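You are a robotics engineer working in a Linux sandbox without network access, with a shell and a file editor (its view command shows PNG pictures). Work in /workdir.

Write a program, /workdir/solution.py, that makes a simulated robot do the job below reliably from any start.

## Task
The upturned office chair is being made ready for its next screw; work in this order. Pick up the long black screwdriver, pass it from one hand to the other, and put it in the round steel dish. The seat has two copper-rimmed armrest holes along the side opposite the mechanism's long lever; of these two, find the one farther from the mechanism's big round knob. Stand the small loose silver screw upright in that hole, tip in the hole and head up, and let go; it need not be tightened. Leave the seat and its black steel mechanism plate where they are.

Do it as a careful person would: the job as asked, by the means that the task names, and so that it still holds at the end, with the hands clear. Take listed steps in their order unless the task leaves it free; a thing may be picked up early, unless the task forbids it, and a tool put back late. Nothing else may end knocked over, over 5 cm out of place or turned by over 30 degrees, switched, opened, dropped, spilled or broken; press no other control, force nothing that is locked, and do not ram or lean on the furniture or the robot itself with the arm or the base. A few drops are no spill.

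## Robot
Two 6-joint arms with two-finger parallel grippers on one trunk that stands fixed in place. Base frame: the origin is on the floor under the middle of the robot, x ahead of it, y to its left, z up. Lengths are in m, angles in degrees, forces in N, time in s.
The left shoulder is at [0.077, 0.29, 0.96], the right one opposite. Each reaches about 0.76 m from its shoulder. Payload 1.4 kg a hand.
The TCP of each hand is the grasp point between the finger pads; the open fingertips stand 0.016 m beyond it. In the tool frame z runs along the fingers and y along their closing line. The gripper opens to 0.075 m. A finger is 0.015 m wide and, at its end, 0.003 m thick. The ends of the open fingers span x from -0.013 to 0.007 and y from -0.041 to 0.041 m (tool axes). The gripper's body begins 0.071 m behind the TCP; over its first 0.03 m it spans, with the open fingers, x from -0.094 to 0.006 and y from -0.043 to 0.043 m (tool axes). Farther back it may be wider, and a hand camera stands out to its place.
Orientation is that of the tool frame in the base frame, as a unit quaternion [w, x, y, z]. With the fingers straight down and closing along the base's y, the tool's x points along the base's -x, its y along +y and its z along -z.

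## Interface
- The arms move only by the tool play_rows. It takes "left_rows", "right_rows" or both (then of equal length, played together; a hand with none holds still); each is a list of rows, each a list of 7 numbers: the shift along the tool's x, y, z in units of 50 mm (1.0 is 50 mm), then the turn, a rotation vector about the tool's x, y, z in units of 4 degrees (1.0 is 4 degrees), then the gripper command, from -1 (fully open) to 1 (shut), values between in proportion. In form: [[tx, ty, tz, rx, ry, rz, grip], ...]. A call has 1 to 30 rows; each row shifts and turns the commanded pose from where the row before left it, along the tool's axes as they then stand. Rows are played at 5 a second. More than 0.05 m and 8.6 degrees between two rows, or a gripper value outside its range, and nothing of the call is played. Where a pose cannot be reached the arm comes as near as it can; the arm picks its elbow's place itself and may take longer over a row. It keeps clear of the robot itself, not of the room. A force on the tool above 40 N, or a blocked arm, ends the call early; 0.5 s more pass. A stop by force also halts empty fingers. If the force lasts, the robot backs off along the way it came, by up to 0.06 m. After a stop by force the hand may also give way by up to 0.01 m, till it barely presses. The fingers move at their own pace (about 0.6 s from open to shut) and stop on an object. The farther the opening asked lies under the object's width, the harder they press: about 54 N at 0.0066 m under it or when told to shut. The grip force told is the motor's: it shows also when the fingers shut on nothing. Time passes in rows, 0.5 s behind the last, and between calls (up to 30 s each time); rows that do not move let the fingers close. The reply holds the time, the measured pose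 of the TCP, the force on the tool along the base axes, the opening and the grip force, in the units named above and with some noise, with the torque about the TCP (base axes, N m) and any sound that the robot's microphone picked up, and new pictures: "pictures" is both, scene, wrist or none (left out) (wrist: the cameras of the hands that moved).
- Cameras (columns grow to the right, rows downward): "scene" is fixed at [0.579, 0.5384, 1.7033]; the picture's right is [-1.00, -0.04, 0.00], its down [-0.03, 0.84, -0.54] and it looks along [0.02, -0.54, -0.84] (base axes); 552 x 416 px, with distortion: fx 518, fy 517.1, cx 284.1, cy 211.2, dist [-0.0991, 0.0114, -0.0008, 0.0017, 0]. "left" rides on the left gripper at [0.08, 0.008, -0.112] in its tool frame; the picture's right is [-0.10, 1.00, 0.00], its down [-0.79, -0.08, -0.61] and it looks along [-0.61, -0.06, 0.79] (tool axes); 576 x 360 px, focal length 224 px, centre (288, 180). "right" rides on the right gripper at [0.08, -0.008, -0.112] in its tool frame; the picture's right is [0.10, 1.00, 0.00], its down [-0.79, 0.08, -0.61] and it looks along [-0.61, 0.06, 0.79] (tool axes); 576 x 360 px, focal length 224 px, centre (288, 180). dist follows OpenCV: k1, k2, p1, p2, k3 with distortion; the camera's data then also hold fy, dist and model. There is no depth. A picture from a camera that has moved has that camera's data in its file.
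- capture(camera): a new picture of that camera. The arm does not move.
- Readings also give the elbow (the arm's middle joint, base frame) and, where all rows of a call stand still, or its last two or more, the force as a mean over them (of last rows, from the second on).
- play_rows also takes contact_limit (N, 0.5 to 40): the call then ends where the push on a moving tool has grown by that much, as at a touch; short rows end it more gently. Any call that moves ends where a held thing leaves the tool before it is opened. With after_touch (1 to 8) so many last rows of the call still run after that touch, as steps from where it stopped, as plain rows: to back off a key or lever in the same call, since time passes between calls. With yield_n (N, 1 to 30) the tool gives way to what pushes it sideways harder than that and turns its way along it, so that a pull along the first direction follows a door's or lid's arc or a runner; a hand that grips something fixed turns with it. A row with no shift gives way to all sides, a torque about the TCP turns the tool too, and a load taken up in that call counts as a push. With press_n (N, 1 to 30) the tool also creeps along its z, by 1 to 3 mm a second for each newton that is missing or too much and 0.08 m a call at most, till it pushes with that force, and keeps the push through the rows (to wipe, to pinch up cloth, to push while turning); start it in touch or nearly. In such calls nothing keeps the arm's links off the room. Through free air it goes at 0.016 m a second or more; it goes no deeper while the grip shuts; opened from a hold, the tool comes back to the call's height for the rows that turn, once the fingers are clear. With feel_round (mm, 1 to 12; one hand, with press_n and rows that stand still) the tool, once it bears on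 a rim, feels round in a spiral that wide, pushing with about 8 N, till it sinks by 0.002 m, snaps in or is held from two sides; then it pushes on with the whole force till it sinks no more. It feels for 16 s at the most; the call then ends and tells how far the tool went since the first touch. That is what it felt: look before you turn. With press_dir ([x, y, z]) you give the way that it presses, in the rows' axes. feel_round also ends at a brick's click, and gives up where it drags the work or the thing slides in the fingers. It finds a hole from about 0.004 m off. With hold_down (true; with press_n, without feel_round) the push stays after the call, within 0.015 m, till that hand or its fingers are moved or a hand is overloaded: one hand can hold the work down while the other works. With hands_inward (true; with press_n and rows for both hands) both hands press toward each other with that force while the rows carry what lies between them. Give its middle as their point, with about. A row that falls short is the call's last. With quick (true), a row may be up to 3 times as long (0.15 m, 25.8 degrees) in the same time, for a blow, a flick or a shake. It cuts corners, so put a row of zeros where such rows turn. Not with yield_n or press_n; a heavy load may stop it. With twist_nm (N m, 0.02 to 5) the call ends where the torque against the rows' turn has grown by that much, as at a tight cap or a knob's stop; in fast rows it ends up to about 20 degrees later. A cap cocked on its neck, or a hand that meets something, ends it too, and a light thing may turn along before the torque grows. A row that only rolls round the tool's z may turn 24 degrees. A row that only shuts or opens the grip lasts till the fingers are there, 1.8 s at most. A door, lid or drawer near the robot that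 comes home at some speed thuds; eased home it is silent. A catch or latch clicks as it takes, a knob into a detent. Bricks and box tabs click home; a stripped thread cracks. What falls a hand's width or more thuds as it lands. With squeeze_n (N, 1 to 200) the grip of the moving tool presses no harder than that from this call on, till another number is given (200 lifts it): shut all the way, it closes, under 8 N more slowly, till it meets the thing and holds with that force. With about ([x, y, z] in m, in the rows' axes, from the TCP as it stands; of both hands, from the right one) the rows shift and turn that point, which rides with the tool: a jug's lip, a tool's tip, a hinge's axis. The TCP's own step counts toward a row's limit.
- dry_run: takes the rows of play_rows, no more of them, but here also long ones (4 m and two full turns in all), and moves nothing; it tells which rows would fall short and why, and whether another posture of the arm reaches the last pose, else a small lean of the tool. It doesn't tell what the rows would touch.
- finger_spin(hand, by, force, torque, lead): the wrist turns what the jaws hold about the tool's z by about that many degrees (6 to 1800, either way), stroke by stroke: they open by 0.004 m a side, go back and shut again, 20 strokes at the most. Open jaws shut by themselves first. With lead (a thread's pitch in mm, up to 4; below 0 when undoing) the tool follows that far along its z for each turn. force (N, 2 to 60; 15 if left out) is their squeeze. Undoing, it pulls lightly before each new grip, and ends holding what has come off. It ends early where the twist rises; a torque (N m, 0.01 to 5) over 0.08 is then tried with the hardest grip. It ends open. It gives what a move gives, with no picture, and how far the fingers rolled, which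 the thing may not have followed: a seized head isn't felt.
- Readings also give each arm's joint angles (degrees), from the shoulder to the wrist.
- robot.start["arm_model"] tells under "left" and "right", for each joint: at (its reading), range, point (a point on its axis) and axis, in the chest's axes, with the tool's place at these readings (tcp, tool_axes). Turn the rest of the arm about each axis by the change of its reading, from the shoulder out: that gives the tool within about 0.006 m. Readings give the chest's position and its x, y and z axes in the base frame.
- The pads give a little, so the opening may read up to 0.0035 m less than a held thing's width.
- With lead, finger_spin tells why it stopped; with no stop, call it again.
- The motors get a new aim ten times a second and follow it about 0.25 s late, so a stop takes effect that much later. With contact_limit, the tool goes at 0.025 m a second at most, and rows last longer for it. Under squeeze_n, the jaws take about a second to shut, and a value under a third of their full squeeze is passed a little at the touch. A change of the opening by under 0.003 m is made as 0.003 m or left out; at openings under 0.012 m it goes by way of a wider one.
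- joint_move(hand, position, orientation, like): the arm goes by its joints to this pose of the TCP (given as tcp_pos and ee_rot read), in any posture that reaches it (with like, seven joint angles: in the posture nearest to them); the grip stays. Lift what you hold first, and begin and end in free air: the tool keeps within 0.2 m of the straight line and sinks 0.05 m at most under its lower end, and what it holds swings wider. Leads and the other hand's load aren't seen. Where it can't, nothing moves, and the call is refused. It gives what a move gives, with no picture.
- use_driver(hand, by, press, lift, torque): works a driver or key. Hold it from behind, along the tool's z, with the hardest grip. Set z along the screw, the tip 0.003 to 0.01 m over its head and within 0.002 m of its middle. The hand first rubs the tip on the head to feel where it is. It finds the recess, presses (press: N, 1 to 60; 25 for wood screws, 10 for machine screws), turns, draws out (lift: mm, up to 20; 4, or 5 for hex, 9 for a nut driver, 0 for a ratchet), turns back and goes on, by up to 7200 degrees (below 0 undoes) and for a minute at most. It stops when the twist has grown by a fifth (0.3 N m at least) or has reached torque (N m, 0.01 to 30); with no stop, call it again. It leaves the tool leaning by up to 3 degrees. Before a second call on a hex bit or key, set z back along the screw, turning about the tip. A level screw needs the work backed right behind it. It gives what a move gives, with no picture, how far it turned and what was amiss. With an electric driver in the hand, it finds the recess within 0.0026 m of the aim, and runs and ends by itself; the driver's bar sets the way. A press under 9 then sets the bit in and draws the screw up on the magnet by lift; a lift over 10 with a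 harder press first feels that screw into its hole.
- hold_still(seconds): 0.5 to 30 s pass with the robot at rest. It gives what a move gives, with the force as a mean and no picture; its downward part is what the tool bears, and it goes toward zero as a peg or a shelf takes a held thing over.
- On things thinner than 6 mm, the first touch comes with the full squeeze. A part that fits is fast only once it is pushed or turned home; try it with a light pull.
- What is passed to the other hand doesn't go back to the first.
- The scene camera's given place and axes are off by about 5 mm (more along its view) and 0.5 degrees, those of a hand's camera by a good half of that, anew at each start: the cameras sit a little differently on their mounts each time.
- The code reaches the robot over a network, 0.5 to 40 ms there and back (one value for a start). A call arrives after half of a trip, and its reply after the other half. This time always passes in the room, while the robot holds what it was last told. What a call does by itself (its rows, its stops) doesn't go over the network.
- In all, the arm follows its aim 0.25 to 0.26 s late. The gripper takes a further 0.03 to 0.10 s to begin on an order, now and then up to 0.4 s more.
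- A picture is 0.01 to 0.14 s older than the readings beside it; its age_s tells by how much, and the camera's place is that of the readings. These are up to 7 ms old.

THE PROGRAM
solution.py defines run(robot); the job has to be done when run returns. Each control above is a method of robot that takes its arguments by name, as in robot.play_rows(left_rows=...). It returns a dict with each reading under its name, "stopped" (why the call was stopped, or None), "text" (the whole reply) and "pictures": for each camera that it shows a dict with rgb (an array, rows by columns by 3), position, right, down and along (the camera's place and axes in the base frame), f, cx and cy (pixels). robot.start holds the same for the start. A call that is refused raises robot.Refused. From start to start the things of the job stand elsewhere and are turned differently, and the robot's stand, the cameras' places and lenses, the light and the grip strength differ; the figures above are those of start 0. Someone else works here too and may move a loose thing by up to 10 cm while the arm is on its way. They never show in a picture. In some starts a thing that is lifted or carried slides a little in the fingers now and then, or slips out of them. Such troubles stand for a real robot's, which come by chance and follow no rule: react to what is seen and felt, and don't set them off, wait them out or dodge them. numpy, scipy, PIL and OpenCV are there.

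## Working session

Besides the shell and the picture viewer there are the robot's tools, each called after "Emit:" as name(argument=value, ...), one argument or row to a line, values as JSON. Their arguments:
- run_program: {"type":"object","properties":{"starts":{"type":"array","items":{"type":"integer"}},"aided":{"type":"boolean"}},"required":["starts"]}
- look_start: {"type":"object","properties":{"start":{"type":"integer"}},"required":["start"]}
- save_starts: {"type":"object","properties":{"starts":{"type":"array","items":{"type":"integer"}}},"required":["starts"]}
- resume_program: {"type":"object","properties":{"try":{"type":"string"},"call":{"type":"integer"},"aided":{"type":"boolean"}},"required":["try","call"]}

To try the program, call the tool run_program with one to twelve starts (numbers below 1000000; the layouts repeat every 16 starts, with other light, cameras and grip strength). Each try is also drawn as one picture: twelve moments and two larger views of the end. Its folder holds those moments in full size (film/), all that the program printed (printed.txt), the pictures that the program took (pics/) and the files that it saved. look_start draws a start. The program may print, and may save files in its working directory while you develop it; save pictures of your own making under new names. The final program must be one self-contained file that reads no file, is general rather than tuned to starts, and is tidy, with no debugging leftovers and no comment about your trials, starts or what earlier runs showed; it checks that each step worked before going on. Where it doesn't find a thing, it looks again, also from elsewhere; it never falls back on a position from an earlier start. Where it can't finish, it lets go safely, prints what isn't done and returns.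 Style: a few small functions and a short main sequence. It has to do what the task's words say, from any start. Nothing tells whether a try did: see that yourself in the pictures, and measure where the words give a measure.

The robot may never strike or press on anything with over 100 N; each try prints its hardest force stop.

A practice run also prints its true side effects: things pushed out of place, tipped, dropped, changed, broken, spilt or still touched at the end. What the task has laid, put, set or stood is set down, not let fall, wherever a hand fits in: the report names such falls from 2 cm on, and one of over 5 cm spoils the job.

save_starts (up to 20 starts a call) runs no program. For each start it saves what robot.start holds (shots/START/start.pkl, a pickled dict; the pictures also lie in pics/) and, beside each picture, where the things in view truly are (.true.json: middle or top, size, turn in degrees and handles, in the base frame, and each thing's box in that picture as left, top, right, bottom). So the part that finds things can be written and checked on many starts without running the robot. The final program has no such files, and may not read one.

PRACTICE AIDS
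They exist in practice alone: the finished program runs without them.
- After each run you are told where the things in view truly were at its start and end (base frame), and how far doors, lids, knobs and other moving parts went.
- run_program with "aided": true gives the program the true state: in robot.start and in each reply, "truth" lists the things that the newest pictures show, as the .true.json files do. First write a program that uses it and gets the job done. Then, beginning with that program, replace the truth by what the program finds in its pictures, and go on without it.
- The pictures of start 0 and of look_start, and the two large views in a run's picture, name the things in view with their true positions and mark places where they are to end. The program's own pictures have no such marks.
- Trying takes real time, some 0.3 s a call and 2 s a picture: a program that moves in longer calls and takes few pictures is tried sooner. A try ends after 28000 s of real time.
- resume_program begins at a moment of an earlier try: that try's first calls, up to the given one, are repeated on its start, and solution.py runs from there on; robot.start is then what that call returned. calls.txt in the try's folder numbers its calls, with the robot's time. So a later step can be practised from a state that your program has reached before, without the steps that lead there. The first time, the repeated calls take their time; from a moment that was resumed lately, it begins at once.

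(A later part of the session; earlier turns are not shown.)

```bash
cd /workdir && cat src/d_find.py src/e_arm.py
```

```text
# ---------------------------------------------------------------- finding things

SCENE_COVARIANCE = np.diag([0.01] * 3 + [0.008] * 3) ** 2


def find_chair(picture):
    """Search the scene picture for the pattern of holes and plate screws round a dark mechanism.
    Returns the chair and the twist that makes the scene camera agree with it."""
    view = View(picture, np.array([0.75, -0.2, SEAT_Z]))
    opened = cv2.morphologyEx(view.gray, cv2.MORPH_OPEN, np.ones((13, 13)))
    dark = opened < np.percentile(view.gray, 90) - 0.5
    spots = cv2.GaussianBlur(np.minimum(view.gray - opened, 0.9) * dark, (0, 0), 1.6)
    step, xs, ys = 0.003, np.arange(0.15, 1.4, 0.003), np.arange(-0.9, 0.6, 0.003)
    plane = grid(xs, ys, [SEAT_Z]).reshape(len(xs), len(ys), 3)
    holes, heads = (np.minimum(view.sample(spots, plane + UP * z, 0), 0.4) for z in (0, 0.008))
    plain = np.minimum(view.sample(spots + 0.3 * ~dark, plane, 0.3), 0.3)
    around = (HOLES[:, None] + ring(0.022, n=4)).reshape(-1, 3)
    guesses, edge = [], 85
    for yaw in np.radians(np.arange(0, 360, 1.5)):
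        score = 0
        for layer, points, weight in (holes, HOLES, 1.5), (heads, PLATE_SCREWS, 1), (plain, around, -0.5):
            for i, j, _ in np.int32((points @ rot(UP * yaw).T / step).round()) + edge:
                score = score + weight * layer[i:i + len(xs) - 2 * edge, j:j + len(ys) - 2 * edge]
        i, j = np.unravel_index(score.argmax(), score.shape)
        guesses.append((score[i, j], xs[i + edge], ys[j + edge], yaw))
    best = (4, None, None)
    for _, x, y, yaw in sorted(guesses, reverse=True)[:8]:
        for _ in range(2):
            chair = Chair(x, y, yaw)
            view = View(picture, origin(chair.pose))
            count = register(view, chair, SCENE_COVARIANCE)[1]
            yaw -= view.twist[2]
        best = max(best, (count, chair, view.twist), key=lambda guess: guess[0])
    return best[1:]


def axis_frame(start, axis):
    """The pose of a turned part: x along its axis, y level, z down."""
    side = unit(np.cross(axis, UP + 1e-6 * X))
    return frame(np.stack([axis, side, np.cross(axis, side)], -1), start)


def direction(heading, slope):
    return level(heading) * np.cos(slope)[..., None] + along(UP, np.sin(slope))


def contrast(view, poses, samples, pixels=1.2):
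    """How much brighter a turned part is just inside its outline than just outside, from -1 to 1,
    for each guess of its pose and each sample. It is 0 where the view does not show it."""
    s, radius, way = samples.T[..., None]
    axis = poses[:, None, :3, 0]
    middle = origin(poses)[:, None] + s * axis
    sight = middle - view.pos
    side = unit(np.cross(axis, sight))
    normal = np.cross(unit(sight), side) * np.cos(way) + side * np.sin(way)
    edge = middle + radius * unit(normal - (normal * axis).sum(-1, keepdims=True) * axis)
    step = normal * norm(sight, axis=-1, keepdims=True) * pixels / view.focal[0]
    rise = view.sample(view.gray, edge - step) - view.sample(view.gray, edge + step)
    return np.nan_to_num(np.tanh(rise / 0.18))


def large_enough(view, poses, size, pixels):
    """1 where a thing of this size covers so many pixels; less where it is smaller."""
    return np.minimum(size * view.focal[0] / norm(origin(poses) - view.pos, axis=-1) / pixels, 1)


def driver_fit(view, poses):
    """A thin line with two ends, and a handle that is darker than most of what is behind it."""
    shaft = np.abs(contrast(view, poses, SHAFT, 1.5).reshape(len(poses), -1, 2).mean(-1)).mean(-1)
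    ends, handle = np.abs(contrast(view, poses, SHAFT_ENDS, 2.5)).mean(-1), contrast(view, poses, HANDLE, 1.5)
    fit = 0.45 * shaft + 0.15 * ends + 0.4 * np.maximum(-handle, 0.6 * handle).mean(-1)
    return fit * large_enough(view, poses, 2 * HANDLE_RADIUS, 16)


def screw_fit(view, poses):
    return contrast(view, poses, SCREW).mean(-1) * large_enough(view, poses, FLANGE_WIDTH, 10)


def shape_fit(view, poses):
    """The screw's fit whether it is brighter or darker than what is behind it."""
    return np.abs(contrast(view, poses, SCREW)).mean(-1)


def head_fit(view, poses):
    return contrast(view, poses, HEAD).mean(-1)


def dish_fit(view, poses):
    """A sharp rim round a smooth floor."""
    rim, floor = (np.abs(contrast(view, poses, samples)).mean(-1) for samples in (DISH_RIM, DISH_FLOOR))
    return rim - 0.5 * floor


def search(merit, guesses, spread, keep=160):
    """The best of many guesses, improved by random trials round the best ones; and its merit."""
    if not len(guesses):
        raise Failed("the pictures show nothing")
    random, scores = np.random.default_rng(0), merit(guesses)
    for scale in 0.75 ** np.arange(9):
        best = np.argsort(-scores)[:max(int(keep * scale ** 1.5), 6)]
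        trials = np.repeat(guesses[best], 10, 0)
        trials = trials + random.normal(size=trials.shape) * spread * scale
        guesses, scores = np.r_[guesses[best], trials], np.r_[scores[best], merit(trials)]
    return guesses[scores.argmax()], scores.max()


def refit(fit, views, pose, about, spread):
    """Adjust a pose to the views by a twist (spread in mm and degrees) in the frame `about`.
    Returns the new pose and its mean fit."""
    spread = np.array(spread) * np.repeat([MM, DEG], 3)

    def moved(g):
        return about @ frame(rot((g * spread)[..., 3:]), (g * spread)[..., :3]) @ inv(about) @ pose

    def merit(g):
        return sum(fit(view, moved(g)) for view in views) - 0.012 * (g ** 2).sum(1)

    guesses = np.random.default_rng(0).normal(size=(1500, 6)) * np.linspace(0, 2, 1500)[:, None]
    best = moved(search(merit, guesses, 0.4, 60)[0])
    return best, np.mean([fit(view, best[None])[0] for view in views])


def glints(views, z, inside):
    """Places at this height, within a region, where a view shows something small and bright."""
    found = []
    for view in views:
        gray = cv2.GaussianBlur(view.gray, (0, 0), 0.7)
        raised = gray - cv2.morphologyEx(gray, cv2.MORPH_OPEN, np.ones((15, 15)))
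        peaks = (raised > 0.15) & (gray == ndimage.maximum_filter(gray, 3)) & (view.hidden == 0)
        places = view.at_height(np.argwhere(peaks)[np.argsort(-raised[peaks])][:, ::-1], z)
        found.append(places[inside(places)][:400])
    return np.concatenate(found)


def find_lying(fit, views, inside, height, slope, stations):
    """The best pose of a thing that lies within a region, and the sum of its fits. The first of
    these stations of its axis is bright and at this height; all of them are within the region."""
    def poses(g):
        return axis_frame(g[..., :3], direction(g[..., 3], np.array(slope))) @ shift(-stations[0] * X)

    def merit(g):
        return sum(fit(view, poses(g)) for view in views) * inside(carry(poses(g), along(X, stations))).all(-1)

    places, headings = glints(views, height, inside), np.arange(0, 360, 6) * DEG
    guesses = np.c_[np.repeat(places, len(headings), 0), np.tile(headings, len(places))]
    best, fits = search(merit, guesses, [0.004, 0.004, 0, 3 * DEG])
    return poses(best), fits


def find_standing(fit, views, places):
    """The best pose of a thing that stands near one of the places, and the sum of its fits."""
    best, merit = search(lambda g: sum(fit(view, axis_frame(g, UP)) for view in views), places, [0.003, 0.003, 0])
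    return axis_frame(best, UP), merit


# ---------------------------------------------------------------- the room

def box_distance(gaps):
    """Signed distance from a box, given the gaps along its axes."""
    return norm(np.maximum(gaps, 0), axis=-1) + np.minimum(gaps.max(-1), 0)


class Room:
    """What the arms have to keep clear of: the seat, its star of legs, and boxes in the chair's frame."""

    def __init__(self, robot):
        self.robot, picture = robot, robot.start["pictures"]["scene"]
        for _ in range(3):
            self.chair, self.twist = find_chair(picture)
            if self.chair:
                break
            picture = robot.capture(camera="scene")["pictures"]["scene"]
        else:
            raise Failed("the chair is not to be seen")
        self.boxes = {"bench": ([-0.23, -2, -1], [2, 2, -0.07]),
                      "mechanism": ([-0.088, -0.11, 0], [0.08, 0.13, 0.03]),
                      "column": ([-0.04, -0.1, 0], [0.02, 0.05, 0.33])}
        self.add("robot", grid([-0.1, 0.16], [-0.38, 0.38], [0, 0.96]))

    def look(self):
        """A new picture from the scene camera."""
        view = View(self.robot.capture(camera="scene")["pictures"]["scene"], origin(self.chair.pose))
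        view.correct(self.twist)
        return view

    def beyond_seat(self, places):
        """How far places are outside the seat's rounded outline, seen from above."""
        return box_distance(np.abs(carry(inv(self.chair.pose), places)[..., :2]) - [0.15, 0.178]) - 0.08

    def on_seat(self, places):
        """Which places are over the seat's near half and not over the mechanism."""
        local = carry(inv(self.chair.pose), places)[..., :2]
        free = (np.abs(local - [-0.004, 0.01]) > [0.07, 0.115]).any(-1)
        return free & (local[..., 0] < 0.07) & (self.beyond_seat(places) < 0)

    def add(self, name, points, margin=0.0):
        local = carry(inv(self.chair.pose), points)
        self.boxes[name] = local.min(0) - margin, local.max(0) + margin

    def distance(self, points, without=()):
        local = carry(inv(self.chair.pose), points)
        radius = norm(local[..., :2] - [-0.01, 0.019], axis=-1)
        gaps = [np.stack([radius - 0.378, 0.305 + 0.2 * radius - local[..., 2]], -1),
                np.stack([self.beyond_seat(points), local[..., 2] - MM], -1)]
        gaps += [np.maximum(low - local, local - high)
                 for name, (low, high) in self.boxes.items() if name not in without]
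        return np.min([box_distance(gap) for gap in gaps], 0)


# ---------------------------------------------------------------- the arms

JOINTS = [0, 1, 3, 4, 5, 6]  # the third of the seven readings belongs to no joint
SHOULDER = np.eye(6)[1]
OPEN = 0.075
HAND_BALLS = MM * np.array([  # x, y, z, radius in the tool's axes
    [-44, 0, -166, 42], [-44, 0, -130, 48], [-66, 18, -88, 32], [-66, -18, -88, 32], [-20, 18, -80, 30],
    [-20, -18, -80, 30], [40, 0, -112, 12], [80, 0, -112, 17]])
FINGER_BALL = MM * np.array([-10, 4, -35, 20])
FOREARM = np.array([[0, 0], *np.linspace([0.06, 0.23], [1, 0], 6)])  # balls along and above its joints' line
FOREARM_RADII = MM * np.array([40, 50, 52, 46, 40, 40, 40])
PLAY = 0.14 * DEG  # half the first joint's backlash; gravity takes up that of the others
FRICTION = DEG * np.array([0.32, 1.0, 0.4, 0.35, 0.25, 0.15])  # how far each joint trails its aim
# Spread of the calibration: six joint offsets, a shift of the stand, a twist of the tool.
CALIBRATION_SPREAD = np.r_[DEG * np.array([0.8, 0.8, 1, 2, 2, 3.5]), MM * np.array([10, 10, 3]),
                           [0.5 * DEG] * 3, [1.5 * MM] * 3]


def damped(slope, error, damping):
    """The damped least-squares step that takes an error away."""
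    wide = np.swapaxes(slope, -1, -2)
    return np.linalg.solve(wide @ slope + damping * np.eye(6), wide @ error[..., None])[..., 0]


class Linkage:
    """The arm's kinematics as its motors read them."""

    def __init__(self, model, chest):
        self.rest = np.radians(model["at"])[JOINTS]
        self.low, self.high = np.radians(model["range"])[JOINTS].T
        self.low[2] = 18 * DEG  # the elbow stays on this side of straight
        self.points = np.array(model["point"])[JOINTS] + chest
        self.axes = unit(np.array(model["axis"])[JOINTS])
        self.tool = frame(rot(rotvec(np.array(model["tool_axes"]).T)), np.add(model["tcp"], chest))

    def forward(self, q):
        """The tool's pose, the joints' points and the Jacobian (turn, shift)."""
        links = shift(self.points) @ turn(self.axes * (q - self.rest)[..., None]) @ shift(-self.points)
        pose, points, axes = np.eye(4), [], []
        for i in range(6):
            pose = pose @ links[..., i, :, :]
            points.append(carry(pose, self.points[i]))
            axes.append(pose[..., :3, :3] @ self.axes[i])
        pose, points, axes = pose @ self.tool, np.stack(points, -2), np.stack(axes, -2)
        screws = np.concatenate([axes, np.cross(axes, origin(pose)[..., None, :] - points)], -1)
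        return pose, points, np.swapaxes(screws, -1, -2)

    def inverse(self, goal, q=None, straightest=None):
        """Joint angles for the poses, and whether they get there."""
        if q is None:
            q = DEG * np.array([0, 45, 70, 20, 90, 0]) + along(
                np.eye(6)[0], heading_of(origin(goal) - self.points[0]))
        weights = np.array([0.2, 0.2, 0.2, 1, 1, 1])
        low = np.where(np.arange(6) == 2, straightest or self.low, self.low)
        for _ in range(25):
            pose, _, jacobian = self.forward(q)
            error = weights * np.concatenate([rotvec(goal @ inv(pose)), origin(goal) - origin(pose)], -1)
            if np.abs(error).max() < 1e-6:
                break
            slope = weights[:, None] * jacobian
            step = damped(slope, error, 2e-5)
            pinned = (q <= low) & (step < 0) | (q >= self.high) & (step > 0)
            step = damped(slope * ~pinned[..., None, :], error, 2e-5)
            q = np.clip(q + step / np.maximum(1, np.abs(step).max(-1, keepdims=True) / 0.4), low, self.high)
        return q, norm(error, axis=-1) < 0.5 * MM


class Arm:
    """Moves one hand in the room's true coordinates, and keeps its calibration."""

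    def __init__(self, robot, side, room):
        self.robot, self.side, self.room, self.other = robot, side, room, None
        self.outward = 1 if side == "left" else -1
        self.linkage = Linkage(robot.start["arm_model"][side], robot.start["chest position"])
        self.state, self.covariance = np.zeros(15), np.diag(CALIBRATION_SPREAD ** 2)
        self.swivel = np.radians(robot.start[side + "_joint angles"][0])
        self.read(robot.start)
        self.command, self.aim_q, self.seen_q, self.trail = self.reading, self.q, self.q, np.zeros(6)
        self.mount = inv(self.reading) @ camera_pose(robot.start["pictures"][side])
        self.opening, self.part, self.held = OPEN, None, None

    def read(self, reply):
        w, x, y, z = reply[self.side + "_ee_rot"]
        self.reading = frame(Rotation.from_quat([x, y, z, w]).as_matrix(), reply[self.side + "_tcp_pos"])
        self.motors = np.radians(reply[self.side + "_joint angles"])[JOINTS]
        self.q = self.linkage.inverse(self.reading, self.motors, 2 * DEG)[0]
        self.swivel = self.motors[0] = self.q[0] = np.clip(self.swivel, self.q[0] - PLAY, self.q[0] + PLAY)
        self.width = reply[self.side + "_grip_width"]
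        return reply

    def slack(self):
        return frame(rot(self.state[9:12]), self.state[12:])

    def pose(self, q=None):
        """Where the tool truly is, now or at these readings."""
        pose = self.linkage.forward((self.q if q is None else q) + self.state[:6])[0]
        return shift(self.state[6:9]) @ pose @ self.slack()

    def solve(self, goal, near=None):
        """The readings at which the tool truly has these poses, and whether it gets there."""
        goal = shift(-self.state[6:9]) @ goal @ inv(self.slack())
        q, reached = self.linkage.inverse(goal, None if near is None else near + self.state[:6])
        return q - self.state[:6], reached

    def picture(self):
        return self.play([self.aim_q], pictures="wrist")["pictures"][self.side]

    def look(self, picture=None):
        """A picture from the hand, matched with the chair; this improves the calibration."""
        if picture is None:
            picture = self.picture()
        kept = np.r_[np.ones(9), np.full(6, 0.98 * np.exp(-norm(self.q - self.seen_q) / 0.8))]
        self.state, self.seen_q = kept * self.state, self.q
        self.covariance = np.outer(kept, kept) * self.covariance + np.diag((1 - kept ** 2) * CALIBRATION_SPREAD ** 2)
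        pose = self.pose()
        slope = np.hstack([self.linkage.forward(self.q + self.state[:6])[2], np.eye(6)[:, 3:],
                           np.kron(np.eye(2), pose[:3, :3])])
        view = View(picture, origin(pose), pose @ self.mount)
        view.hide(self.fingers())
        before = slope @ self.covariance @ slope.T
        after, view.marks_seen = register(view, self.room.chair, before)
        gain = self.covariance @ slope.T @ inv(before)
        self.state = self.state + gain @ view.twist
        self.covariance = self.covariance - gain @ (before - after) @ gain.T
        view.after = after  # DEV
        getattr(self.robot, 'views', []).append(view); view.side = self.side; view.hand = self.pose()  # DEV
        return view

    def fingers(self):
        """Rough outlines of the two fingers, in the room."""
        outline = MM * np.array([[-8, 0, 17], [7, 0, 17], [11, 0, -20], [11, 0, -70], [-45, 0, -70], [-30, 0, -20]])
        thickness = 0.004 + 0.25 * (0.017 - outline[:, 2])
        return [carry(self.pose(), np.r_[outline + side * Y * (self.width / 2 - MM),
                                         outline + side * along(Y, self.width / 2 + thickness)])
                for side in (-1, 1)]

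    def balls(self, q):
        """The hand, its load, the forearm and the wrist's motor as balls: centres and radii."""
        finger = FINGER_BALL + [0, self.width / 2, 0, 0]
        hand = np.r_[HAND_BALLS, [finger, finger * [1, -1, 1, 1]]]
        if self.part:
            hand = np.r_[hand, np.c_[carry(self.held, along(X, self.part.balls[:, 0])), self.part.balls[:, 1]]]
        _, joints, jacobian = self.linkage.forward(q + self.state[:6])
        elbow, wrist, yaw = np.moveaxis(joints + self.state[6:9], -2, 0)[2:5, ..., None, :]
        forearm = elbow + FOREARM @ np.concatenate(
            [wrist - elbow, np.cross(wrist - elbow, jacobian[..., None, :3, 2])], -2)
        centres = carry(self.pose(q), hand[:, :3])
        motor = 1.75 * yaw - 0.75 * centres[..., :1, :]
        return np.concatenate([centres, forearm, motor], -2), np.r_[hand[:, 3], FOREARM_RADII, 0.04]

    def clearance(self, q, without=(), other_q=None):
        """Least distance of all but the fingertips from the room and from the other arm."""
        centres, radii = self.balls(q)
        others, other_radii = self.other.balls(self.other.q if other_q is None else other_q)
        apart = norm(centres[..., None, :] - others[..., None, :, :], axis=-1) - other_radii
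        return (np.minimum(self.room.distance(centres, without), apart.min(-1)) - radii).min(-1)

    def row(self, q):
        """The row to these joint angles, rounded as the robot rounds it, so that no error adds up."""
        step = inv(self.command) @ self.linkage.forward(q)[0]
        millimetres, degrees = np.round(origin(step) / MM, 1), np.round(rotvec(step) / DEG, 2)
        self.command = self.command @ frame(rot(degrees * DEG), millimetres * MM)
        self.swivel = np.clip(self.swivel, q[0] - 2 * FRICTION[0], q[0] + 2 * FRICTION[0])
        return np.r_[millimetres / 50, degrees / 4, 1 - 2 * self.opening / OPEN].tolist()

    def play(self, path, **options):
        """Command these joint angles, one set a row."""
        offset = self.aim_q - self.motors - self.trail
        for first in range(0, len(path), 30):
            rows = [self.row(q) for q in path[first:first + 30]]
            reply = self.read(self.robot.play_rows(**{self.side + "_rows": rows}, **options))
            if reply["stopped"] or "out of reach" in reply["text"]:
                note("SHORT", reply["stopped"], [v for k, v in reply.items() if "reach" in k])  # DEV
                self.command, self.aim_q, self.trail = self.reading, self.q, np.zeros(6)
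                break
        else:
            self.aim_q, self.trail = path[-1], np.clip(path[-1] - self.motors - offset, -FRICTION, FRICTION)
        if self.part and self.width < 0.002:
            name, self.part = self.part.name, None
            raise Failed(f"the {name} slipped out of the {self.side} hand")
        return reply

    def sweep(self, corners, pace=1.0, **options):
        """Go through joint-space corners, starting and ending gently."""
        fine = np.concatenate([np.linspace(a, b, 40) for a, b in zip([self.aim_q, *corners], corners)])
        poses = self.linkage.forward(fine)[0]
        steps = inv(poses[:-1]) @ poses[1:]
        effort = np.maximum(norm(origin(steps), axis=-1) / 0.025, norm(rotvec(steps), axis=-1) / (5.2 * DEG))
        done = np.r_[0, np.cumsum(effort + 1e-9)]
        ease = 0.5 - 0.5 * np.cos(np.linspace(0, np.pi, int(done[-1] / pace) + 3)[1:])
        path = np.stack([np.interp(ease * done[-1], done, joint) for joint in fine.T], -1)
        return self.play([*path, path[-1]], **options)

    def detour(self, end, random):
        """Joint angles to go by, so that the way to the end is short and clear. A load is kept low."""
        spread = np.linspace(0, 0.45, 400)[:, None] * random.normal(size=(400, 6))
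        vias = self.q + random.uniform(0.1, 0.9, (400, 1)) * (end - self.q) + spread
        vias = np.clip(vias, self.linkage.low + 0.05, self.linkage.high - 0.05)
        paths = np.concatenate([np.linspace(self.q, vias, 14), np.linspace(vias, end, 14)])
        tips = carry(self.pose(paths), [[0, side * self.width / 2, 0.012] for side in (-1, 1)])
        room = np.minimum(self.clearance(paths), self.room.distance(tips).min(-1) - 0.015)
        steps = norm(np.diff(paths, axis=0), axis=-1)
        high = np.maximum(tips[1:, :, 0, 2] - tips[[0, -1], 0, 0, 2].max(), 0) * bool(self.part)
        cost = (steps * (1 + (np.maximum(0.03 - room[1:], 0) / 0.008) ** 2 + (high / 0.02) ** 2)).sum(0)
        if room[2:-2, cost.argmin()].min() < 0.004: note(self.side, "TIGHT", room[:, cost.argmin()] / MM)  # DEV
        return vias[cost.argmin()]

    def travel(self, goal):
        """Go to a pose through free air. Each joint's aim leads it by its friction."""
        end, reached = self.solve(goal)
        random = np.random.default_rng(0)
        for _ in range(3 * reached):
            legs = np.array([self.q, self.detour(end, random), end])[[[0, 1], [1, 2]]]
            self.sweep(list((legs + FRICTION * np.tanh(np.diff(legs, axis=1) / (0.5 * DEG))).reshape(4, 6)))
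            if norm(origin(self.pose() - goal)) < 0.035:
                return
            self.relax()
        raise Failed(f"the {self.side} hand cannot reach where it has to go")

    def advance(self, step, **options):
        """Turn the joints by so much, allowing for their friction; idle joints are relaxed."""
        aim = self.aim_q + step + FRICTION * np.tanh(step / (0.06 * DEG)) - self.trail
        return self.sweep([np.clip(aim, self.linkage.low, self.linkage.high)], **options)

    def move(self, goal, **options):
        """Go straight to a pose nearby."""
        return self.advance(self.solve(goal, self.q)[0] - self.q, **options)

    def slopes(self, point):
        """How the tool turns and a point of it shifts with each joint."""
        pose, _, jacobian = self.linkage.forward(self.q + self.state[:6])
        return jacobian[:3], jacobian[3:] + np.cross(jacobian[:3].T, pose[:3, :3] @ point).T

    def fine_step(self, point, offset):
        """The joint step that shifts a point of the tool a little without the shoulder, which sticks most."""
        turns, shifts = self.slopes(point)
        return damped(np.r_[0.01 * turns, shifts] * (1 - SHOULDER), np.r_[0, 0, 0, offset], 2e-5)

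    def settle(self, goal, within, tries=8, point=np.zeros(3), rested=False):
        """Creep up on a pose till a point of the tool is within so many millimetres of its place.
        Rested, it has to stay there with the joints relaxed."""
        for _ in range(tries):
            miss = carry(goal, point) - carry(self.pose(), point)
            step = self.fine_step(point, miss)
            if norm(miss) > 0.012 or norm(rotvec(goal @ inv(self.pose(self.q + step)))) > 3 * DEG:
                self.move(goal)
            elif (np.abs(miss) > MM * np.array(within)).any():
                self.advance(0.8 * step)
            elif rested and (np.abs(self.trail) > FRICTION / 2).any():
                self.advance(np.zeros(6))
            else:
                return

    def nod(self, rise, point=np.zeros(3), pace=1.0):
        """Raise or lower a point of the tool by the shoulder alone, so that it takes a known way."""
        self.advance(SHOULDER * rise / (self.slopes(point)[1][2] @ SHOULDER), pace=pace)

    def relax(self):
        """Stop pushing on whatever the hand touches."""
        self.sweep([self.q])
        self.trail = np.zeros(6)

    def grip(self, opening, **options):
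        self.opening = opening
        return self.play([self.aim_q] * 4, **options)

    def ease(self, poses, without=(), other_q=None):
        """How comfortable these poses are: 0 with room to spare, below -1 out of the question."""
        q, reached = self.solve(poses)
        slack = np.minimum(q - self.linkage.low, self.linkage.high - q)
        cramped = np.maximum(1 - slack / (DEG * np.array([8, 8, 42, 10, 20, 10])), 0).max(-1)
        near = np.maximum(1 - self.clearance(q, without, other_q) / 0.03, 0)
        return np.where(reached, -(cramped / 0.52) ** 2 - (near / 0.87) ** 4, -100)

    def bearing(self, place):
        return heading_of(place - self.linkage.points[0])
```

```bash
cd /workdir && cat src/f_look.py src/g_driver.py
```

```text
# ---------------------------------------------------------------- looking with the hands

def note(*words):  # DEV
    print(*words)  # DEV
# DEV
# DEV
def check(*words):  # DEV
    return ''  # DEV
# DEV
# DEV
def rest_pose(arm, outward=25 * DEG):
    return hand_pose([0.42, arm.outward * 0.44, 0.93], arm.outward * outward, 70 * DEG)


def resting(arm):
    return norm(origin(arm.pose() - rest_pose(arm))) < 0.035


def align_camera(arm):
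    """Find how the camera sits on the hand, from the open fingertips against the wall."""
    fingers = [(FINGER + Y * OPEN / 2) * [1, side, 1] for side in (-1, 1)]
    for outward in DEG * np.array([25, 5, 50]):
        arm.travel(rest_pose(arm, outward))
        view = View(arm.picture(), np.zeros(3), arm.mount)
        for reach in 18, 4:
            found = [match(view, [finger], reach, 0.85, -1, finger[finger[:, 2] > 0]) for finger in fingers]
            if not all(found):
                break
            slope = view.pixel_jacobian(np.array([finger[0] for finger in fingers]))[..., 3:]
            step = np.linalg.lstsq(slope.reshape(4, 3), np.ravel([f[0][1] for f in found]), rcond=None)[0]
            view.correct(view.twist + np.r_[0, 0, 0, step])
        else:
            arm.mount = shift(view.twist[3:]) @ arm.mount
            note(arm.side, "mount", view.twist[3:] / MM, [round(float(f[0][0]), 2) for f in found])  # DEV
            return
    raise Failed(f"the {arm.side} camera does not see its own fingertips")


def rest(arm):
    if not resting(arm):
        arm.travel(rest_pose(arm))


def watch(arm, place):
    """Look at a place from about 0.25 m, slanting down and inward as far as the arm allows."""
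    options = grid(span(60 * DEG, 10 * DEG), span(20 * DEG, 5 * DEG), 0.08 + span(0.12, 0.02))
    sight = along([-0.26, 0, 0.966], 0.25 + options[:, 2]) + origin(arm.mount)
    headings = arm.bearing(place) - arm.outward * 15 * DEG + options[:, 0]
    poses = hand_pose(place, headings, 33 * DEG + options[:, 1]) @ shift(-sight)
    low = np.maximum(0.05 - arm.room.distance(carry(poses, UP * 0.016)), 0)
    cost = (np.c_[options, low] ** 2 / np.array([50 * DEG, 20 * DEG, 0.08, 0.015]) ** 2).sum(1)
    ease = arm.ease(poses)
    if ease.max() > -50:
        arm.travel(poses[np.argmin(cost - 8 * ease)])
    return arm.look()


def survey(arms, place):
    """Views of a place from one hand after the other, and then from the scene camera."""
    views = []
    for arm in sorted(arms, key=resting):
        views.append(watch(arm, place))
        rest(arm)
    return views + [arms[0].room.look()]


# ---------------------------------------------------------------- gripping

def backed(pose, distance):
    """The pose drawn back along the fingers."""
    return pose @ shift(along(UP, -distance))


def sunk(poses, opening, floor):
    """How far the fingertips reach below a floor."""
    finger = FINGER + Y * opening / 2
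    return np.maximum(floor - carry(poses, np.r_[finger, finger * [1, -1, 1]])[..., 2].min(-1), 0)


def off_floor(poses, opening, floor):
    """The poses drawn back till the fingertips are just on a floor."""
    return backed(poses, sunk(poses, opening, floor) / np.maximum(-poses[..., 2, 2], 0.1))


def take_hold(arm, part, pose):
    """Note where in the hand a turned part is. The fingers have brought it into their middle plane."""
    held = inv(arm.pose()) @ pose
    axis = unit(held[:3, 0] * [1, 0, 1])
    arm.part, arm.held = part, frame(np.c_[axis, Y, np.cross(axis, Y)], origin(held) * [1, 0, 1])


def close_on(arm, part, pose, goal, floor):
    """Shut the fingers on a part and lift it. Where they can't get deep enough while open,
    they rest lightly on the floor as they shut, and so sink in."""
    if sunk(goal, arm.opening, floor + MM):
        arm.nod(goal[2, 3] - arm.pose()[2, 3] - 0.005, pace=0.3)
    arm.grip(0, squeeze_n=10)
    arm.grip(0, squeeze_n=200)
    note("gripped", arm.width, "off", origin(inv(goal) @ arm.pose()) / MM, "elbow %.0f" % (arm.q[2] / DEG))  # DEV
    if not 0.75 < arm.width / part.width < 1.2:
        raise Failed(f"the {arm.side} hand missed the {part.name}")
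    take_hold(arm, part, pose)
    arm.relax()
    arm.move(shift(UP * 0.04) @ arm.pose())


def let_go(arm, spare=0.02):
    """Open the fingers a little and draw them away."""
    arm.part = None
    arm.relax()
    arm.grip(min(arm.width + spare, OPEN))
    arm.move(shift(UP * 0.02) @ backed(arm.pose(), 0.04))


def set_down(arm):
    """Lower what the hand holds onto whatever is below, and let go."""
    for _ in range(6):
        gap = min(arm.clearance(arm.q), arm.room.distance(origin(arm.pose() @ arm.held)))
        if gap > 0.003:
            arm.move(shift(-UP * min(gap, 0.04)) @ arm.pose())
    let_go(arm, 0.03)

# ---------------------------------------------------------------- the screwdriver

HANDLE_GRIP, SHAFT_GRIP = 0.05, 0.159  # where the two hands hold it, from the butt


def grip_on_driver(station, lean, depth):
    """A tool pose in the screwdriver's frame: from above, the camera toward the tip, the fingers
    leaning toward the butt and reaching so far past the axis."""
    return turn(X * np.pi) @ hand_pose(X * station, np.pi, lean) @ shift(along(UP, depth - 0.016) + X * 0.002)


def dish_in(view, room):
    """The dish on the bench, on the left hand's side of the seat, and its fit."""
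    places = carry(room.chair.pose, grid(span(0.25, 0.005), np.arange(0, 0.6, 0.005), [BENCH_Z - SEAT_Z]))
    return find_standing(dish_fit, [view], places[room.beyond_seat(places) > 0.03])


def locate_dish(arm):
    """The dish, in the scene picture or else from the hand. It is noted, to be kept clear of."""
    dish, fit = dish_in(arm.room.look(), arm.room)
    if fit < 0.58:
        place = carry(arm.room.chair.pose, [-0.1, 0.36, BENCH_Z - SEAT_Z])
        dish, fit = dish_in(watch(arm, place), arm.room)
    note("dish %.2f" % fit, check("screw dish", origin(dish) + UP * 0.022))  # DEV
    if fit < 0.58:
        raise Failed("the dish was not found")
    arm.room.add("dish", origin(dish) + np.r_[ring(0.07), ring(0.07, DISH_HEIGHT)])
    return dish


def driver_in(views, room):
    """The screwdriver on the seat. Like the other finders, it returns a pose and a merit, which is
    above 0 where the thing is taken to be there. The screw is noted on the way, to be kept clear of."""
    driver, fit = find_lying(driver_fit, views, room.on_seat, SEAT_Z + 0.006, -5.3 * DEG, [0.145, 0.1, 0.05])
    screw_standing(views, room)
    return driver, fit - 1.7


def plan_pick(arm, driver, floor):
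    """The most upright grip round the handle that the arm reaches, its fingertips on the floor."""
    spin, lean = grid(span(45 * DEG, 2.5 * DEG), span(40 * DEG, 5 * DEG)).T
    poses = off_floor(driver @ turn(along(X, spin)) @ grip_on_driver(HANDLE_GRIP, lean, 0.013), DRIVER.width, floor)
    merit = np.min([arm.ease(p) for p in (poses, backed(poses, 0.06), shift(UP * 0.04) @ poses)], 0)
    merit -= (spin / (33 * DEG)) ** 2 + (lean / (60 * DEG)) ** 2
    note("pick spin %.0f lean %.0f merit %.2f" % (spin[merit.argmax()] / DEG, lean[merit.argmax()] / DEG, merit.max()))  # DEV
    return inv(driver) @ poses[merit.argmax()]


def pick_driver(arm, driver):
    """Take the screwdriver by its handle and lift it."""
    floor = carry(driver, X * HANDLE_GRIP)[2] - HANDLE_RADIUS
    grip, arm.opening = plan_pick(arm, driver, floor), DRIVER.opening
    arm.travel(backed(driver @ grip, 0.06))
    for distance in 0.025, 0.0:
        driver, fit = refit(driver_fit, [arm.look()], driver, shift(carry(driver, X * 0.09)), [4, 4, 0, 0, 0, 2])
        note("refit %.2f" % fit, check("black screwdriver", carry(driver, X * 0.093)))  # DEV
        if fit < 0.52:
            raise Failed("the screwdriver is no longer where it was")
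        goal = backed(driver @ grip, distance)
        arm.settle(shift(UP * sunk(goal, arm.opening, floor + 0.002)) @ goal, (2, 2, 3), 6)
    close_on(arm, DRIVER, driver, goal, floor)
    note("in hand", origin(inv(arm.held)) / MM)  # DEV


def gauge_driver(arm):
    """See how the screwdriver sits in the fingers now. Returns the views."""
    views = [arm.look(), arm.room.look()]
    driver, fit = refit(driver_fit, views, arm.pose() @ arm.held, arm.pose() @ shift(UP * 0.005), [4, 0, 4, 0, 5, 0])
    take_hold(arm, DRIVER, driver)
    note("gauged %.2f" % fit, views[0].marks_seen, origin(inv(arm.held)) / MM, check("black screwdriver", carry(driver, X * 0.093)))  # DEV
    return views


def resting_in_dish(dish, heading):
    """The screwdriver's pose with its handle on the dish's floor and its shaft over the rim."""
    return axis_frame(origin(dish) + UP * 0.029 - 0.054 * level(heading), direction(heading, np.array(7.7 * DEG)))


def plan_laying(arm, dish, grips):
    """The screwdriver's heading in the dish and the merit of each of these grips for laying it there."""
    turns = span(50 * DEG, 5 * DEG)
    headings = arm.bearing(origin(dish)) + np.pi + turns
    poses = resting_in_dish(dish, headings)[:, None] @ grips
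    merit = np.minimum(arm.ease(poses, ["dish"]), arm.ease(shift(UP * 0.1) @ poses)) - turns[:, None] ** 2 / 3
    return headings[merit.max(1).argmax()], merit.max(0)


def plan_handover(giver, taker, grip):
    """The giver's pose, low over the seat, and the taker's grip on the screwdriver there."""
    def poses(g):
        driver = axis_frame(g[..., :3], direction(g[..., 3], g[..., 4])) @ shift(-0.06 * X)
        return driver @ turn(along(X, g[..., 5])) @ inv(giver.held), driver @ turn(along(X, g[..., 6])) @ grip

    def merit(g):
        giving, taking = poses(g)
        ease = giver.ease(giving, other_q=taker.q) + taker.ease(taking, other_q=giver.solve(giving)[0])
        local = carry(inv(giver.room.chair.pose), g[:, :3])
        outside = np.maximum(np.abs(local[:, :2]) - [0.16, 0.17], 0).max(1)
        return (ease - (outside / 0.06) ** 2 - ((local[:, 2] - 0.06) / 0.03) ** 2
                - (g[:, 4] / (25 * DEG)) ** 2 - (g[:, 6] / (60 * DEG)) ** 2)

    spread = np.r_[0.07, 0.1, 0.02, DEG * np.array([30, 10, 35, 15])]
    middle = np.r_[carry(giver.room.chair.pose, [-0.18, 0.15, 0.07]), DEG * np.array([130, 0, -40, 0])]
    best = search(merit, middle + spread * np.random.default_rng(0).normal(size=(1200, 7)), spread / 3, 40)[0]
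    note("handover", carry(inv(giver.room.chair.pose), best[:3]).round(3).tolist(), (best[3:] / DEG).round(), merit(best[None]))  # DEV
    giving, taking = poses(best)
    return giving, inv(giving @ giver.held) @ taking


def hand_over(giver, taker):
    """Pass the screwdriver on, to a grip on its shaft from which it can be laid in the dish."""
    leans = np.arange(45, 72, 2) * DEG
    grips = grip_on_driver(SHAFT_GRIP, leans, 0.017)
    merit = plan_laying(taker, locate_dish(taker), grips)[1] - ((leans - 52 * DEG) / (30 * DEG)) ** 2
    giving, grip = plan_handover(giver, taker, grips[merit.argmax()])
    giver.travel(giving)
    giver.settle(giving, (5, 5, 5), 3)
    views = gauge_driver(giver)
    driver, taker.opening = giver.pose() @ giver.held, 0.04
    taker.travel(shift(UP * 0.035) @ backed(driver @ grip, 0.04))
    for distance in 0.025, 0.0:
        driver, fit = refit(driver_fit, views + [taker.look()], driver, driver @ shift(X * 0.1), [2, 2, 2, 0, 1.5, 1.5])
        note("for taker %.2f" % fit, "elbow %.0f" % (taker.q[2] / DEG), check("black screwdriver", carry(driver, X * 0.093)))  # DEV
        taker.settle(backed(driver @ grip, distance), (3, 3, 2.5))
    taker.grip(0, squeeze_n=200)
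    taker.grip(0)
    note("taker width", taker.width, origin(inv(driver @ grip) @ taker.pose()) / MM)  # DEV
    if not 0.004 < taker.width < 0.009:
        raise Failed(f"the {taker.side} hand missed the screwdriver's shaft")
    take_hold(taker, DRIVER, driver)
    let_go(giver, 0.03)


def lay_in_dish(arm):
    gauge_driver(arm)
    dish = locate_dish(arm)
    heading = plan_laying(arm, dish, inv(arm.held)[None])[0]
    arm.travel(shift(UP * 0.1) @ resting_in_dish(dish, heading) @ inv(arm.held))
    arm.move(shift(UP * 0.045) @ resting_in_dish(dish, heading) @ inv(arm.held))
    views = gauge_driver(arm)
    if norm(origin(dish_in(views[1], arm.room)[0] - dish)) > 0.018:
        arm.move(shift(UP * 0.055) @ arm.pose())
        raise Failed("the dish is no longer where it was")
    dish, fit = refit(dish_fit, views, dish, shift(origin(dish)), [4, 4, 0, 0, 0, 0])
    note("dish %.2f" % fit, check("screw dish", origin(dish) + UP * 0.022))  # DEV
    driver = resting_in_dish(dish, heading)
    arm.settle(shift(UP * 0.015) @ driver @ inv(arm.held), (2, 2, 3), 4)
    arm.settle(shift(UP * 0.001) @ driver @ inv(arm.held), (4, 4, 2.5), 3)
    let_go(arm)
    driver, fit = refit(driver_fit, [arm.look(), arm.room.look()], driver, shift(origin(dish)), [6, 6, 2, 0, 0, 6])
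    note("laid %.2f" % fit, check("black screwdriver", carry(driver, X * 0.093)))  # DEV
    if fit < 0.6:
        raise Failed("the screwdriver is not to be seen in the dish")
```

```bash
cd /workdir && cat src/h_screw.py src/i_main.py; cat t28.py; cat devdriver.py lyingdriver.py
```

```text
# ---------------------------------------------------------------- the screw

FLANGE_IN_HAND = MM * np.array([-1, 0, 9])
SEATED = 0.0045  # how deep the tip stands in the hole


def standing(tip, heading, lean=0.0):
    """The screw's pose on its tip, its head leaning toward the heading."""
    return shift(tip) @ turn(along(UP, heading)) @ turn(along(Y, lean - np.pi / 2))


def grip_on_screw(tilt):
    """A tool pose in the screw's frame, with the flange between the fingertips."""
    return turn(Y * np.pi / 2) @ hand_pose(UP * FLANGE_AT, 0, tilt) @ shift(-FLANGE_IN_HAND)


def screw_in_hole(views, room):
    """The screw in the hole, by its head."""
    hole = room.chair.target_hole()
    upright, fit = find_standing(head_fit, views, hole + grid(span(0.007, MM), span(0.007, MM), [-SEATED]))
    aside = origin(upright) - hole + UP * SEATED
    lean = np.arctan(max(norm(aside) - MM, 0) / 0.011)
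    tip = hole + aside - UP * SEATED - FLANGE_AT * np.sin(lean) * unit(aside)
    return standing(tip, heading_of(aside), lean), fit - 1.85


def screw_standing(views, room):
    """The screw on its tip on the seat. It is noted, to be kept clear of."""
    for view in views:
        view.hide([np.r_[head, head - UP * 0.008] for head in room.chair.marks[len(HOLES):][:len(PLATE_SCREWS)]])
    screw, fit = find_standing(screw_fit, views, glints(views, SEAT_Z + 0.018, room.on_seat) - UP * 0.018)
    note("standing %.2f" % (fit - 1.3), check("loose screw", carry(screw, X * 0.0103)))  # DEV
    if fit > 1.3:
        room.add("screw", carry(screw, [[0, 0, 0], X * SCREW_LENGTH]), FLANGE_WIDTH / 2)
    return screw, fit - 1.3


def screw_lying(views, room):
    for view in views:
        view.hide(room.chair.marks[:len(HOLES)])
    screw, fit = find_lying(screw_fit, views, room.on_seat, SEAT_Z + 0.0064, 13 * DEG, [FLANGE_AT, 0])
    return screw, fit - 1.45


def screw_in(views, room):
    found = [finder(views, room) for finder in (screw_in_hole, screw_standing, screw_lying)]
    note("screw", *["%.2f" % f[1] for f in found], [v.marks_seen for v in views[:2]], check("loose screw", carry(max(found, key=lambda guess: guess[1])[0], X * 0.0103)))  # DEV
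    return max(found, key=lambda guess: guess[1])


def ease_ahead(arm, poses):
    """The arm's ease at these poses; it is steadiest with the fingers pointing away from its shoulder."""
    sideways = (poses[..., :3, 2] * level(arm.bearing(origin(poses)) + np.pi / 2)).sum(-1)
    return arm.ease(poses, ["screw"]) - 1.7 * sideways ** 2


def plan_standing(arm, hole, grips):
    """The screw's heading at the hole and the merit of each of these grips for standing it there."""
    headings = arm.bearing(hole) + span(40 * DEG, 5 * DEG)
    merit = ease_ahead(arm, standing(hole, headings[:, None]) @ grips)
    return headings[merit.max(1).argmax()], merit.max(0)


def plan_screw(arms, screw, hole):
    """The arm and the grip that suit best both for picking the screw up and for standing it in the hole."""
    tilts, spins = np.arange(36, 72, 2) * DEG, np.arange(0, 360, 5)[:, None] * DEG
    deep = screw @ turn(along(X, spins)) @ grip_on_screw(tilts)
    picks = off_floor(deep, FLANGE_WIDTH, SEAT_Z)
    liking = -(norm(origin(picks - deep), axis=-1) / 0.0035) ** 4 - ((tilts - 48 * DEG) / (25 * DEG)) ** 2
    merit = liking + [ease_ahead(arm, picks) + plan_standing(arm, hole, grip_on_screw(tilts))[1] for arm in arms]
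    side, spin, tilt = np.unravel_index(merit.argmax(), merit.shape)
    note("plan", arms[side].side, "merit", merit.max((1, 2)).round(2).tolist(), "tilt %.0f" % (tilts[tilt] / DEG))  # DEV
    if merit.max() < -50:
        raise Failed("the screw is out of reach")
    return arms[side], inv(screw) @ picks[spin, tilt]


def pick_screw(arm, screw, grip):
    """Take the screw by its flange and lift it."""
    arm.opening = LOOSE_SCREW.opening
    fit_of = screw_fit if screw[2, 3] > SEAT_Z - 0.002 else head_fit
    arm.travel(shift(UP * 0.06) @ screw @ grip)
    for spread, height, within in (2.5, 0.025, 2.5), (1, 0, 1.2):
        view = arm.look()
        screw, fit = refit(fit_of, [view], screw, shift(origin(screw)), [spread, spread, 0.6 * (not height), 0, 0, 0])
        note("refit %.2f" % fit, view.marks_seen, check("loose screw", carry(screw, X * 0.0103)))  # DEV
        if fit < 0.38:
            raise Failed("the screw is no longer where it was")
        goal, fit_of = shift(UP * height) @ screw @ grip, shape_fit
        arm.settle(shift(UP * sunk(goal, arm.opening, SEAT_Z + MM)) @ goal, within, 16, FLANGE_IN_HAND, not height)
    arm.room.boxes.pop("screw", None)
    close_on(arm, LOOSE_SCREW, screw, goal, SEAT_Z)


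def gauge_screw(arm, hole, heading):
    """Find how the screw sits in the fingers, looking at it against the wall."""
    lean = min(np.arccos(-arm.held[2, 0]) - 72 * DEG, 0)
    arm.travel(standing(hole + UP * 0.05, heading, lean) @ inv(arm.held))
    view = View(arm.picture(), hole, arm.pose() @ arm.mount)
    view.side = arm.side  # DEV
    view.hide(arm.fingers())
    screw = arm.pose() @ arm.held
    screw, fit = refit(shape_fit, [view], screw, screw @ shift(X * FLANGE_AT), [1.5, 0.5, 0.5, 0, 3, 3])
    note("held %.2f" % fit, origin(inv(arm.pose()) @ screw) / MM, rotvec(inv(arm.pose() @ arm.held) @ screw) / DEG)  # DEV
    arm.held = inv(arm.pose()) @ screw


def tip_of(arm):
    return origin(arm.pose() @ arm.held)


def tip_to(arm, height, pace=1.0):
    arm.nod(height - tip_of(arm)[2], origin(arm.held), pace)


def tap(arm, place):
    """Set the tip down lightly on a place, from just above. Returns where it landed and its height."""
    arm.relax()
    for _ in range(4):
        if tip_of(arm)[2] < place[2] + 0.004:
            tip_to(arm, place[2] + 0.007)
    for left in range(5, -1, -1):
        slopes = arm.slopes(origin(arm.held))[1]
        way, tip = slopes @ SHOULDER, tip_of(arm)
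        landing = tip + way * (place[2] - tip[2]) / way[2]
        if not left or norm(landing - place) < 0.6 * MM:
            break
        arm.advance(0.7 * (1 - SHOULDER) * damped(slopes * [1, 1, 0, 1, 0, 0], place - landing, 1e-6))
    tip_to(arm, place[2] - 0.006, 0.15)
    return landing, tip_of(arm)[2]


def feel_for_hole(arm, hole):
    """Tap where the hole most likely is, till the tip sinks in. Dragging would turn the screw in the fingers."""
    axes = rot(UP * arm.bearing(hole))
    rim = tap(arm, hole + axes @ [0, 0.006, 0])[1]
    note("rim %.1f" % ((rim - hole[2]) / MM))  # DEV
    offsets = grid(span(0.007, 0.25 * MM), span(0.004, 0.25 * MM), [0])
    odds = (1 + norm(offsets / [0.003, 0.0015, 1], axis=1) ** 2) ** -3
    places = hole + (offsets + [-0.002 - 1.4 * (rim - hole[2]), -0.0002, rim - hole[2]]) @ axes.T
    trace = []  # DEV
    for _ in range(12):
        catches = np.exp(-(norm(places[:, None] - places[::7], axis=-1) / MM) ** 4)
        landing, height = tap(arm, places[::7][np.argmax(odds @ catches)])
        trace.append(np.r_[((landing - hole) @ axes)[:2], height - hole[2]] / MM)  # DEV
        if height < rim - 0.002:
            tip_to(arm, rim - 0.009, 0.15)
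            note("in", *trace, (tip_of(arm) - hole) @ axes / MM)  # DEV
            if tip_of(arm)[2] < rim - 0.0033:
                return True
        else:
            rim += 0.5 * (height - rim)
        odds *= 1 - 0.85 * np.exp(-(norm((places - landing)[:, :2], axis=1) / MM) ** 4)
    note("missed", *trace)  # DEV
    return False


def stand_in_hole(arm, hole):
    heading = plan_standing(arm, hole, inv(arm.held)[None])[0]
    gauge_screw(arm, hole, heading)
    for height in 0.03, 0.012:
        arm.move(standing(hole + UP * height, heading) @ inv(arm.held))
        arm.look()
        note("over", arm.robot.views[-1].marks_seen, check("loose screw", carry(arm.pose() @ arm.held, X * 0.0103)))  # DEV
    arm.settle(standing(hole + UP * 0.007, heading) @ inv(arm.held), (3, 3, 2.5), 4, origin(arm.held))
    if not feel_for_hole(arm, hole):
        arm.relax()
        tip_to(arm, hole[2] + 0.015)
        raise Failed("the screw does not go into the hole")
    note("lean %.1f" % (np.arccos((arm.pose() @ arm.held)[2, 0]) / DEG), check("loose screw", carry(arm.pose() @ arm.held, X * 0.0103), True))  # DEV
    let_go(arm)


# ---------------------------------------------------------------- the job

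LOOKOUTS = [[-0.14, 0.12, 0], [-0.14, -0.05, 0], [-0.06, 0.2, 0], [-0.1, -0.17, 0]]  # in the chair's frame


def locate(arms, finder, name):
    """Search the seat from both hands, and if need be again from elsewhere."""
    room = arms[0].room
    for place in carry(room.chair.pose, LOOKOUTS):
        views = survey(arms, place)
        pose, merit = finder(views, room)
        if name == "screwdriver": note("driver %.2f" % merit, [round(float(driver_fit(v, pose[None])[0]), 2) for v in views], check("black screwdriver", carry(pose, X * 0.093)))  # DEV
        if merit > 0:
            return pose
    raise Failed(f"the {name} was not found")


def get_ready(left, right):
    align_camera(right)
    align_camera(left)
    locate_dish(left)


def pass_driver(left, right):
    """Pick up the screwdriver and pass it to the other hand."""
    if not right.part:
        pick_driver(right, locate((left, right), driver_in, DRIVER.name))
    hand_over(right, left)


def stow_driver(left, right):
    """Put the screwdriver in the dish."""
    rest(right)
    if not left.part:
        pick_driver(left, locate((left, right), driver_in, DRIVER.name))
    lay_in_dish(left)


def stand_screw(*arms):
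    """Stand the screw in its hole."""
    hole = arms[0].room.chair.target_hole()
    if not any(arm.part for arm in arms):
        screw = locate(arms, screw_in, LOOSE_SCREW.name)
        arm, grip = plan_screw(arms, screw, hole)
        pick_screw(arm, screw, grip)
    stand_in_hole(next(arm for arm in arms if arm.part), hole)
    screw, merit = screw_in_hole(survey(arms, hole), arms[0].room)
    note("stands %.2f" % merit, "lean %.0f" % (np.arccos(min(screw[2, 0], 1)) / DEG), (carry(screw, X * FLANGE_AT) - hole) / MM, check("loose screw", carry(screw, X * 0.0103)))  # DEV
    if merit < 0 or screw[2, 0] < np.cos(10 * DEG):
        raise Failed("the screw does not stand upright in the hole")


def persist(step, arms, tries=7):
    """Try a step till it works. Between tries, empty hands draw back."""
    for attempt in range(tries):
        try:
            for arm in arms:
                if attempt and not arm.part and not resting(arm):
                    let_go(arm, 0.03)
                    rest(arm)
            return step(*arms)
        except Failed as trouble:
            note("FAILED", trouble)  # DEV
            if attempt == tries - 1:
                raise


def finish(arm):
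    """Leave the hand empty and clear of everything."""
    try:
        if arm.part:
            set_down(arm)
        rest(arm)
    except (Failed, arm.robot.Refused) as trouble:
        print(f"The {arm.side} hand is not back at rest: {trouble}")


def run(robot):
    arms, steps = [], [pass_driver, stow_driver, stand_screw]
    try:
        room = Room(robot)
        getattr(robot, "hook", id)(room)  # DEV
        arms = left, right = Arm(robot, "left", room), Arm(robot, "right", room)
        left.other, right.other = right, left
        persist(get_ready, arms)
        while steps:
            persist(steps[0], arms)
            steps.pop(0)
    except (Failed, robot.Refused) as trouble:
        print(f"Stopped because {trouble}. Not done:", *(step.__doc__ for step in steps))
    for arm in arms:
        finish(arm)
import sys,copy; from svlib import *
def odd(v,wc):
    u=cv2.GaussianBlur(v.rgb,(0,0),0.6); m=cv2.medianBlur(np.uint8(u.round()),35).astype(np.float32)
    d=np.log((u+20)/(m+20)); w=copy.copy(v)
    w.gray=0.4*np.tanh((np.abs(d.mean(2))+wc*np.maximum(d[...,0]-d[...,2],0))/0.25); return w
def mk(wc,px,ws):
    def fit(view,poses):
        if not hasattr(view,'o'): view.o=odd(view,wc)
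        return ((1-ws)*contrast(view.o,poses,SCREW,px).mean(-1)+(ws*shape_fit(view,poses) if ws else 0))*large_enough(view,poses,FLANGE_WIDTH,10)
    return fit
VAR={'old':screw_fit,'abs':mk(0,1.2,1),'A':mk(0,1.8,0),'B':mk(1.5,1.8,0),'C':mk(1.5,2.5,0),'D':mk(1.5,1.8,0.4),'E':mk(3,1.8,0)}
files=[];seen=set()
for f in sorted(glob.glob('runs/03[0-2]*/sv_*.pkl')+glob.glob('runs/028_start107/sv*')+glob.glob('sv/027_start5*')):
    d=pickle.load(open(f,'rb'))
    if d['screw'] and d['screw'][1]==77 and d['screw'][0][2]>0.82:
        k=tuple((d['screw'][0]*200).round())
        if k not in seen: files.append(f); seen.add(k)
if __name__=='__main__':
  for k in sys.argv[1:]:
    print(k,end=': '); ims=[]
    for f in files:
        V,room,d=load(f); c=d['screw'][0]
        for v in V: v.hide(room.chair.marks[:4]+[np.r_[h,h-UP*.008] for h in room.chair.marks[4:8]])
        p,fit=find_lying(VAR[k],V,lambda P:room.on_seat(P)&(norm(P-c,axis=-1)<.025),SEAT_Z+0.0064,13*DEG,[FLANGE_AT,0])
        _,f2=find_lying(VAR[k],V,lambda P:room.on_seat(P)&(norm(P-c,axis=-1)>.025),SEAT_Z+0.0064,13*DEG,[FLANGE_AT,0])
        print('%.1f/%.1f(%.0f)'%(fit,f2,norm(carry(p,X*.0103)-c)*1000),end=' ',flush=True)
        ims.append(np.vstack([tile(v,p,SCREW,size=105) for v in V]))
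    cv2.imwrite('viz/%s.png'%k,np.hstack(ims)); print()
import sys,shutil; sys.path.insert(0,'/workdir')
import dev, sol
def run(robot):
    shutil.copy('/workdir/sol.py','sol.py')
    robot=dev.Rec(robot)
    try: sol.run(robot)
    finally: robot.save()
import sys,shutil; sys.path.insert(0,'/workdir')
import dev, sol
from sol import *
PLACES=[[-.117,.197],[-.085,.211],[-.136,.2],[-.104,.195],[-.15,.06],[-.16,.15],[-.153,.17],[-.077,.163],[-.181,.17],[-.06,.196]]
def body(robot):
    room=Room(robot); robot.hook(room)
    arms=left,right=Arm(robot,'left',room),Arm(robot,'right',room); left.other,right.other=right,left
    for s in get_ready,pass_driver,stow_driver: persist(s,arms)
    rng=np.random.default_rng(int(abs(robot.start['left_tcp_pos'][0])*1e4))
    def drop(*arms):
        screw=locate(arms,screw_in,'screw'); arm,grip=plan_screw(arms,screw,room.chair.target_hole()); pick_screw(arm,screw,grip)
        p=carry(room.chair.pose,[*PLACES[rng.integers(len(PLACES))],0.0]); h=plan_standing(arm,p,inv(arm.held)[None])[0]
        arm.travel(standing(p+UP*0.03,h)@inv(arm.held))
        arm.move(shift(p+UP*0.016)@turn(level(rng.uniform(0,7))*12*DEG)@standing(np.zeros(3),h)@inv(arm.held))
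        let_go(arm); rest(arm)
    for cycle in range(4):
        sol.note('=== DROP',cycle); persist(drop,arms,3)
        sol.note('=== RECOVER',cycle); persist(stand_screw,arms,4)
    rest(*arms)
def run(robot):
    shutil.copy('/workdir/sol.py','sol.py')
    robot=dev.Rec(robot)
    try: body(robot)
    except Failed as e: print('gave up',e)
    finally: robot.save()
```

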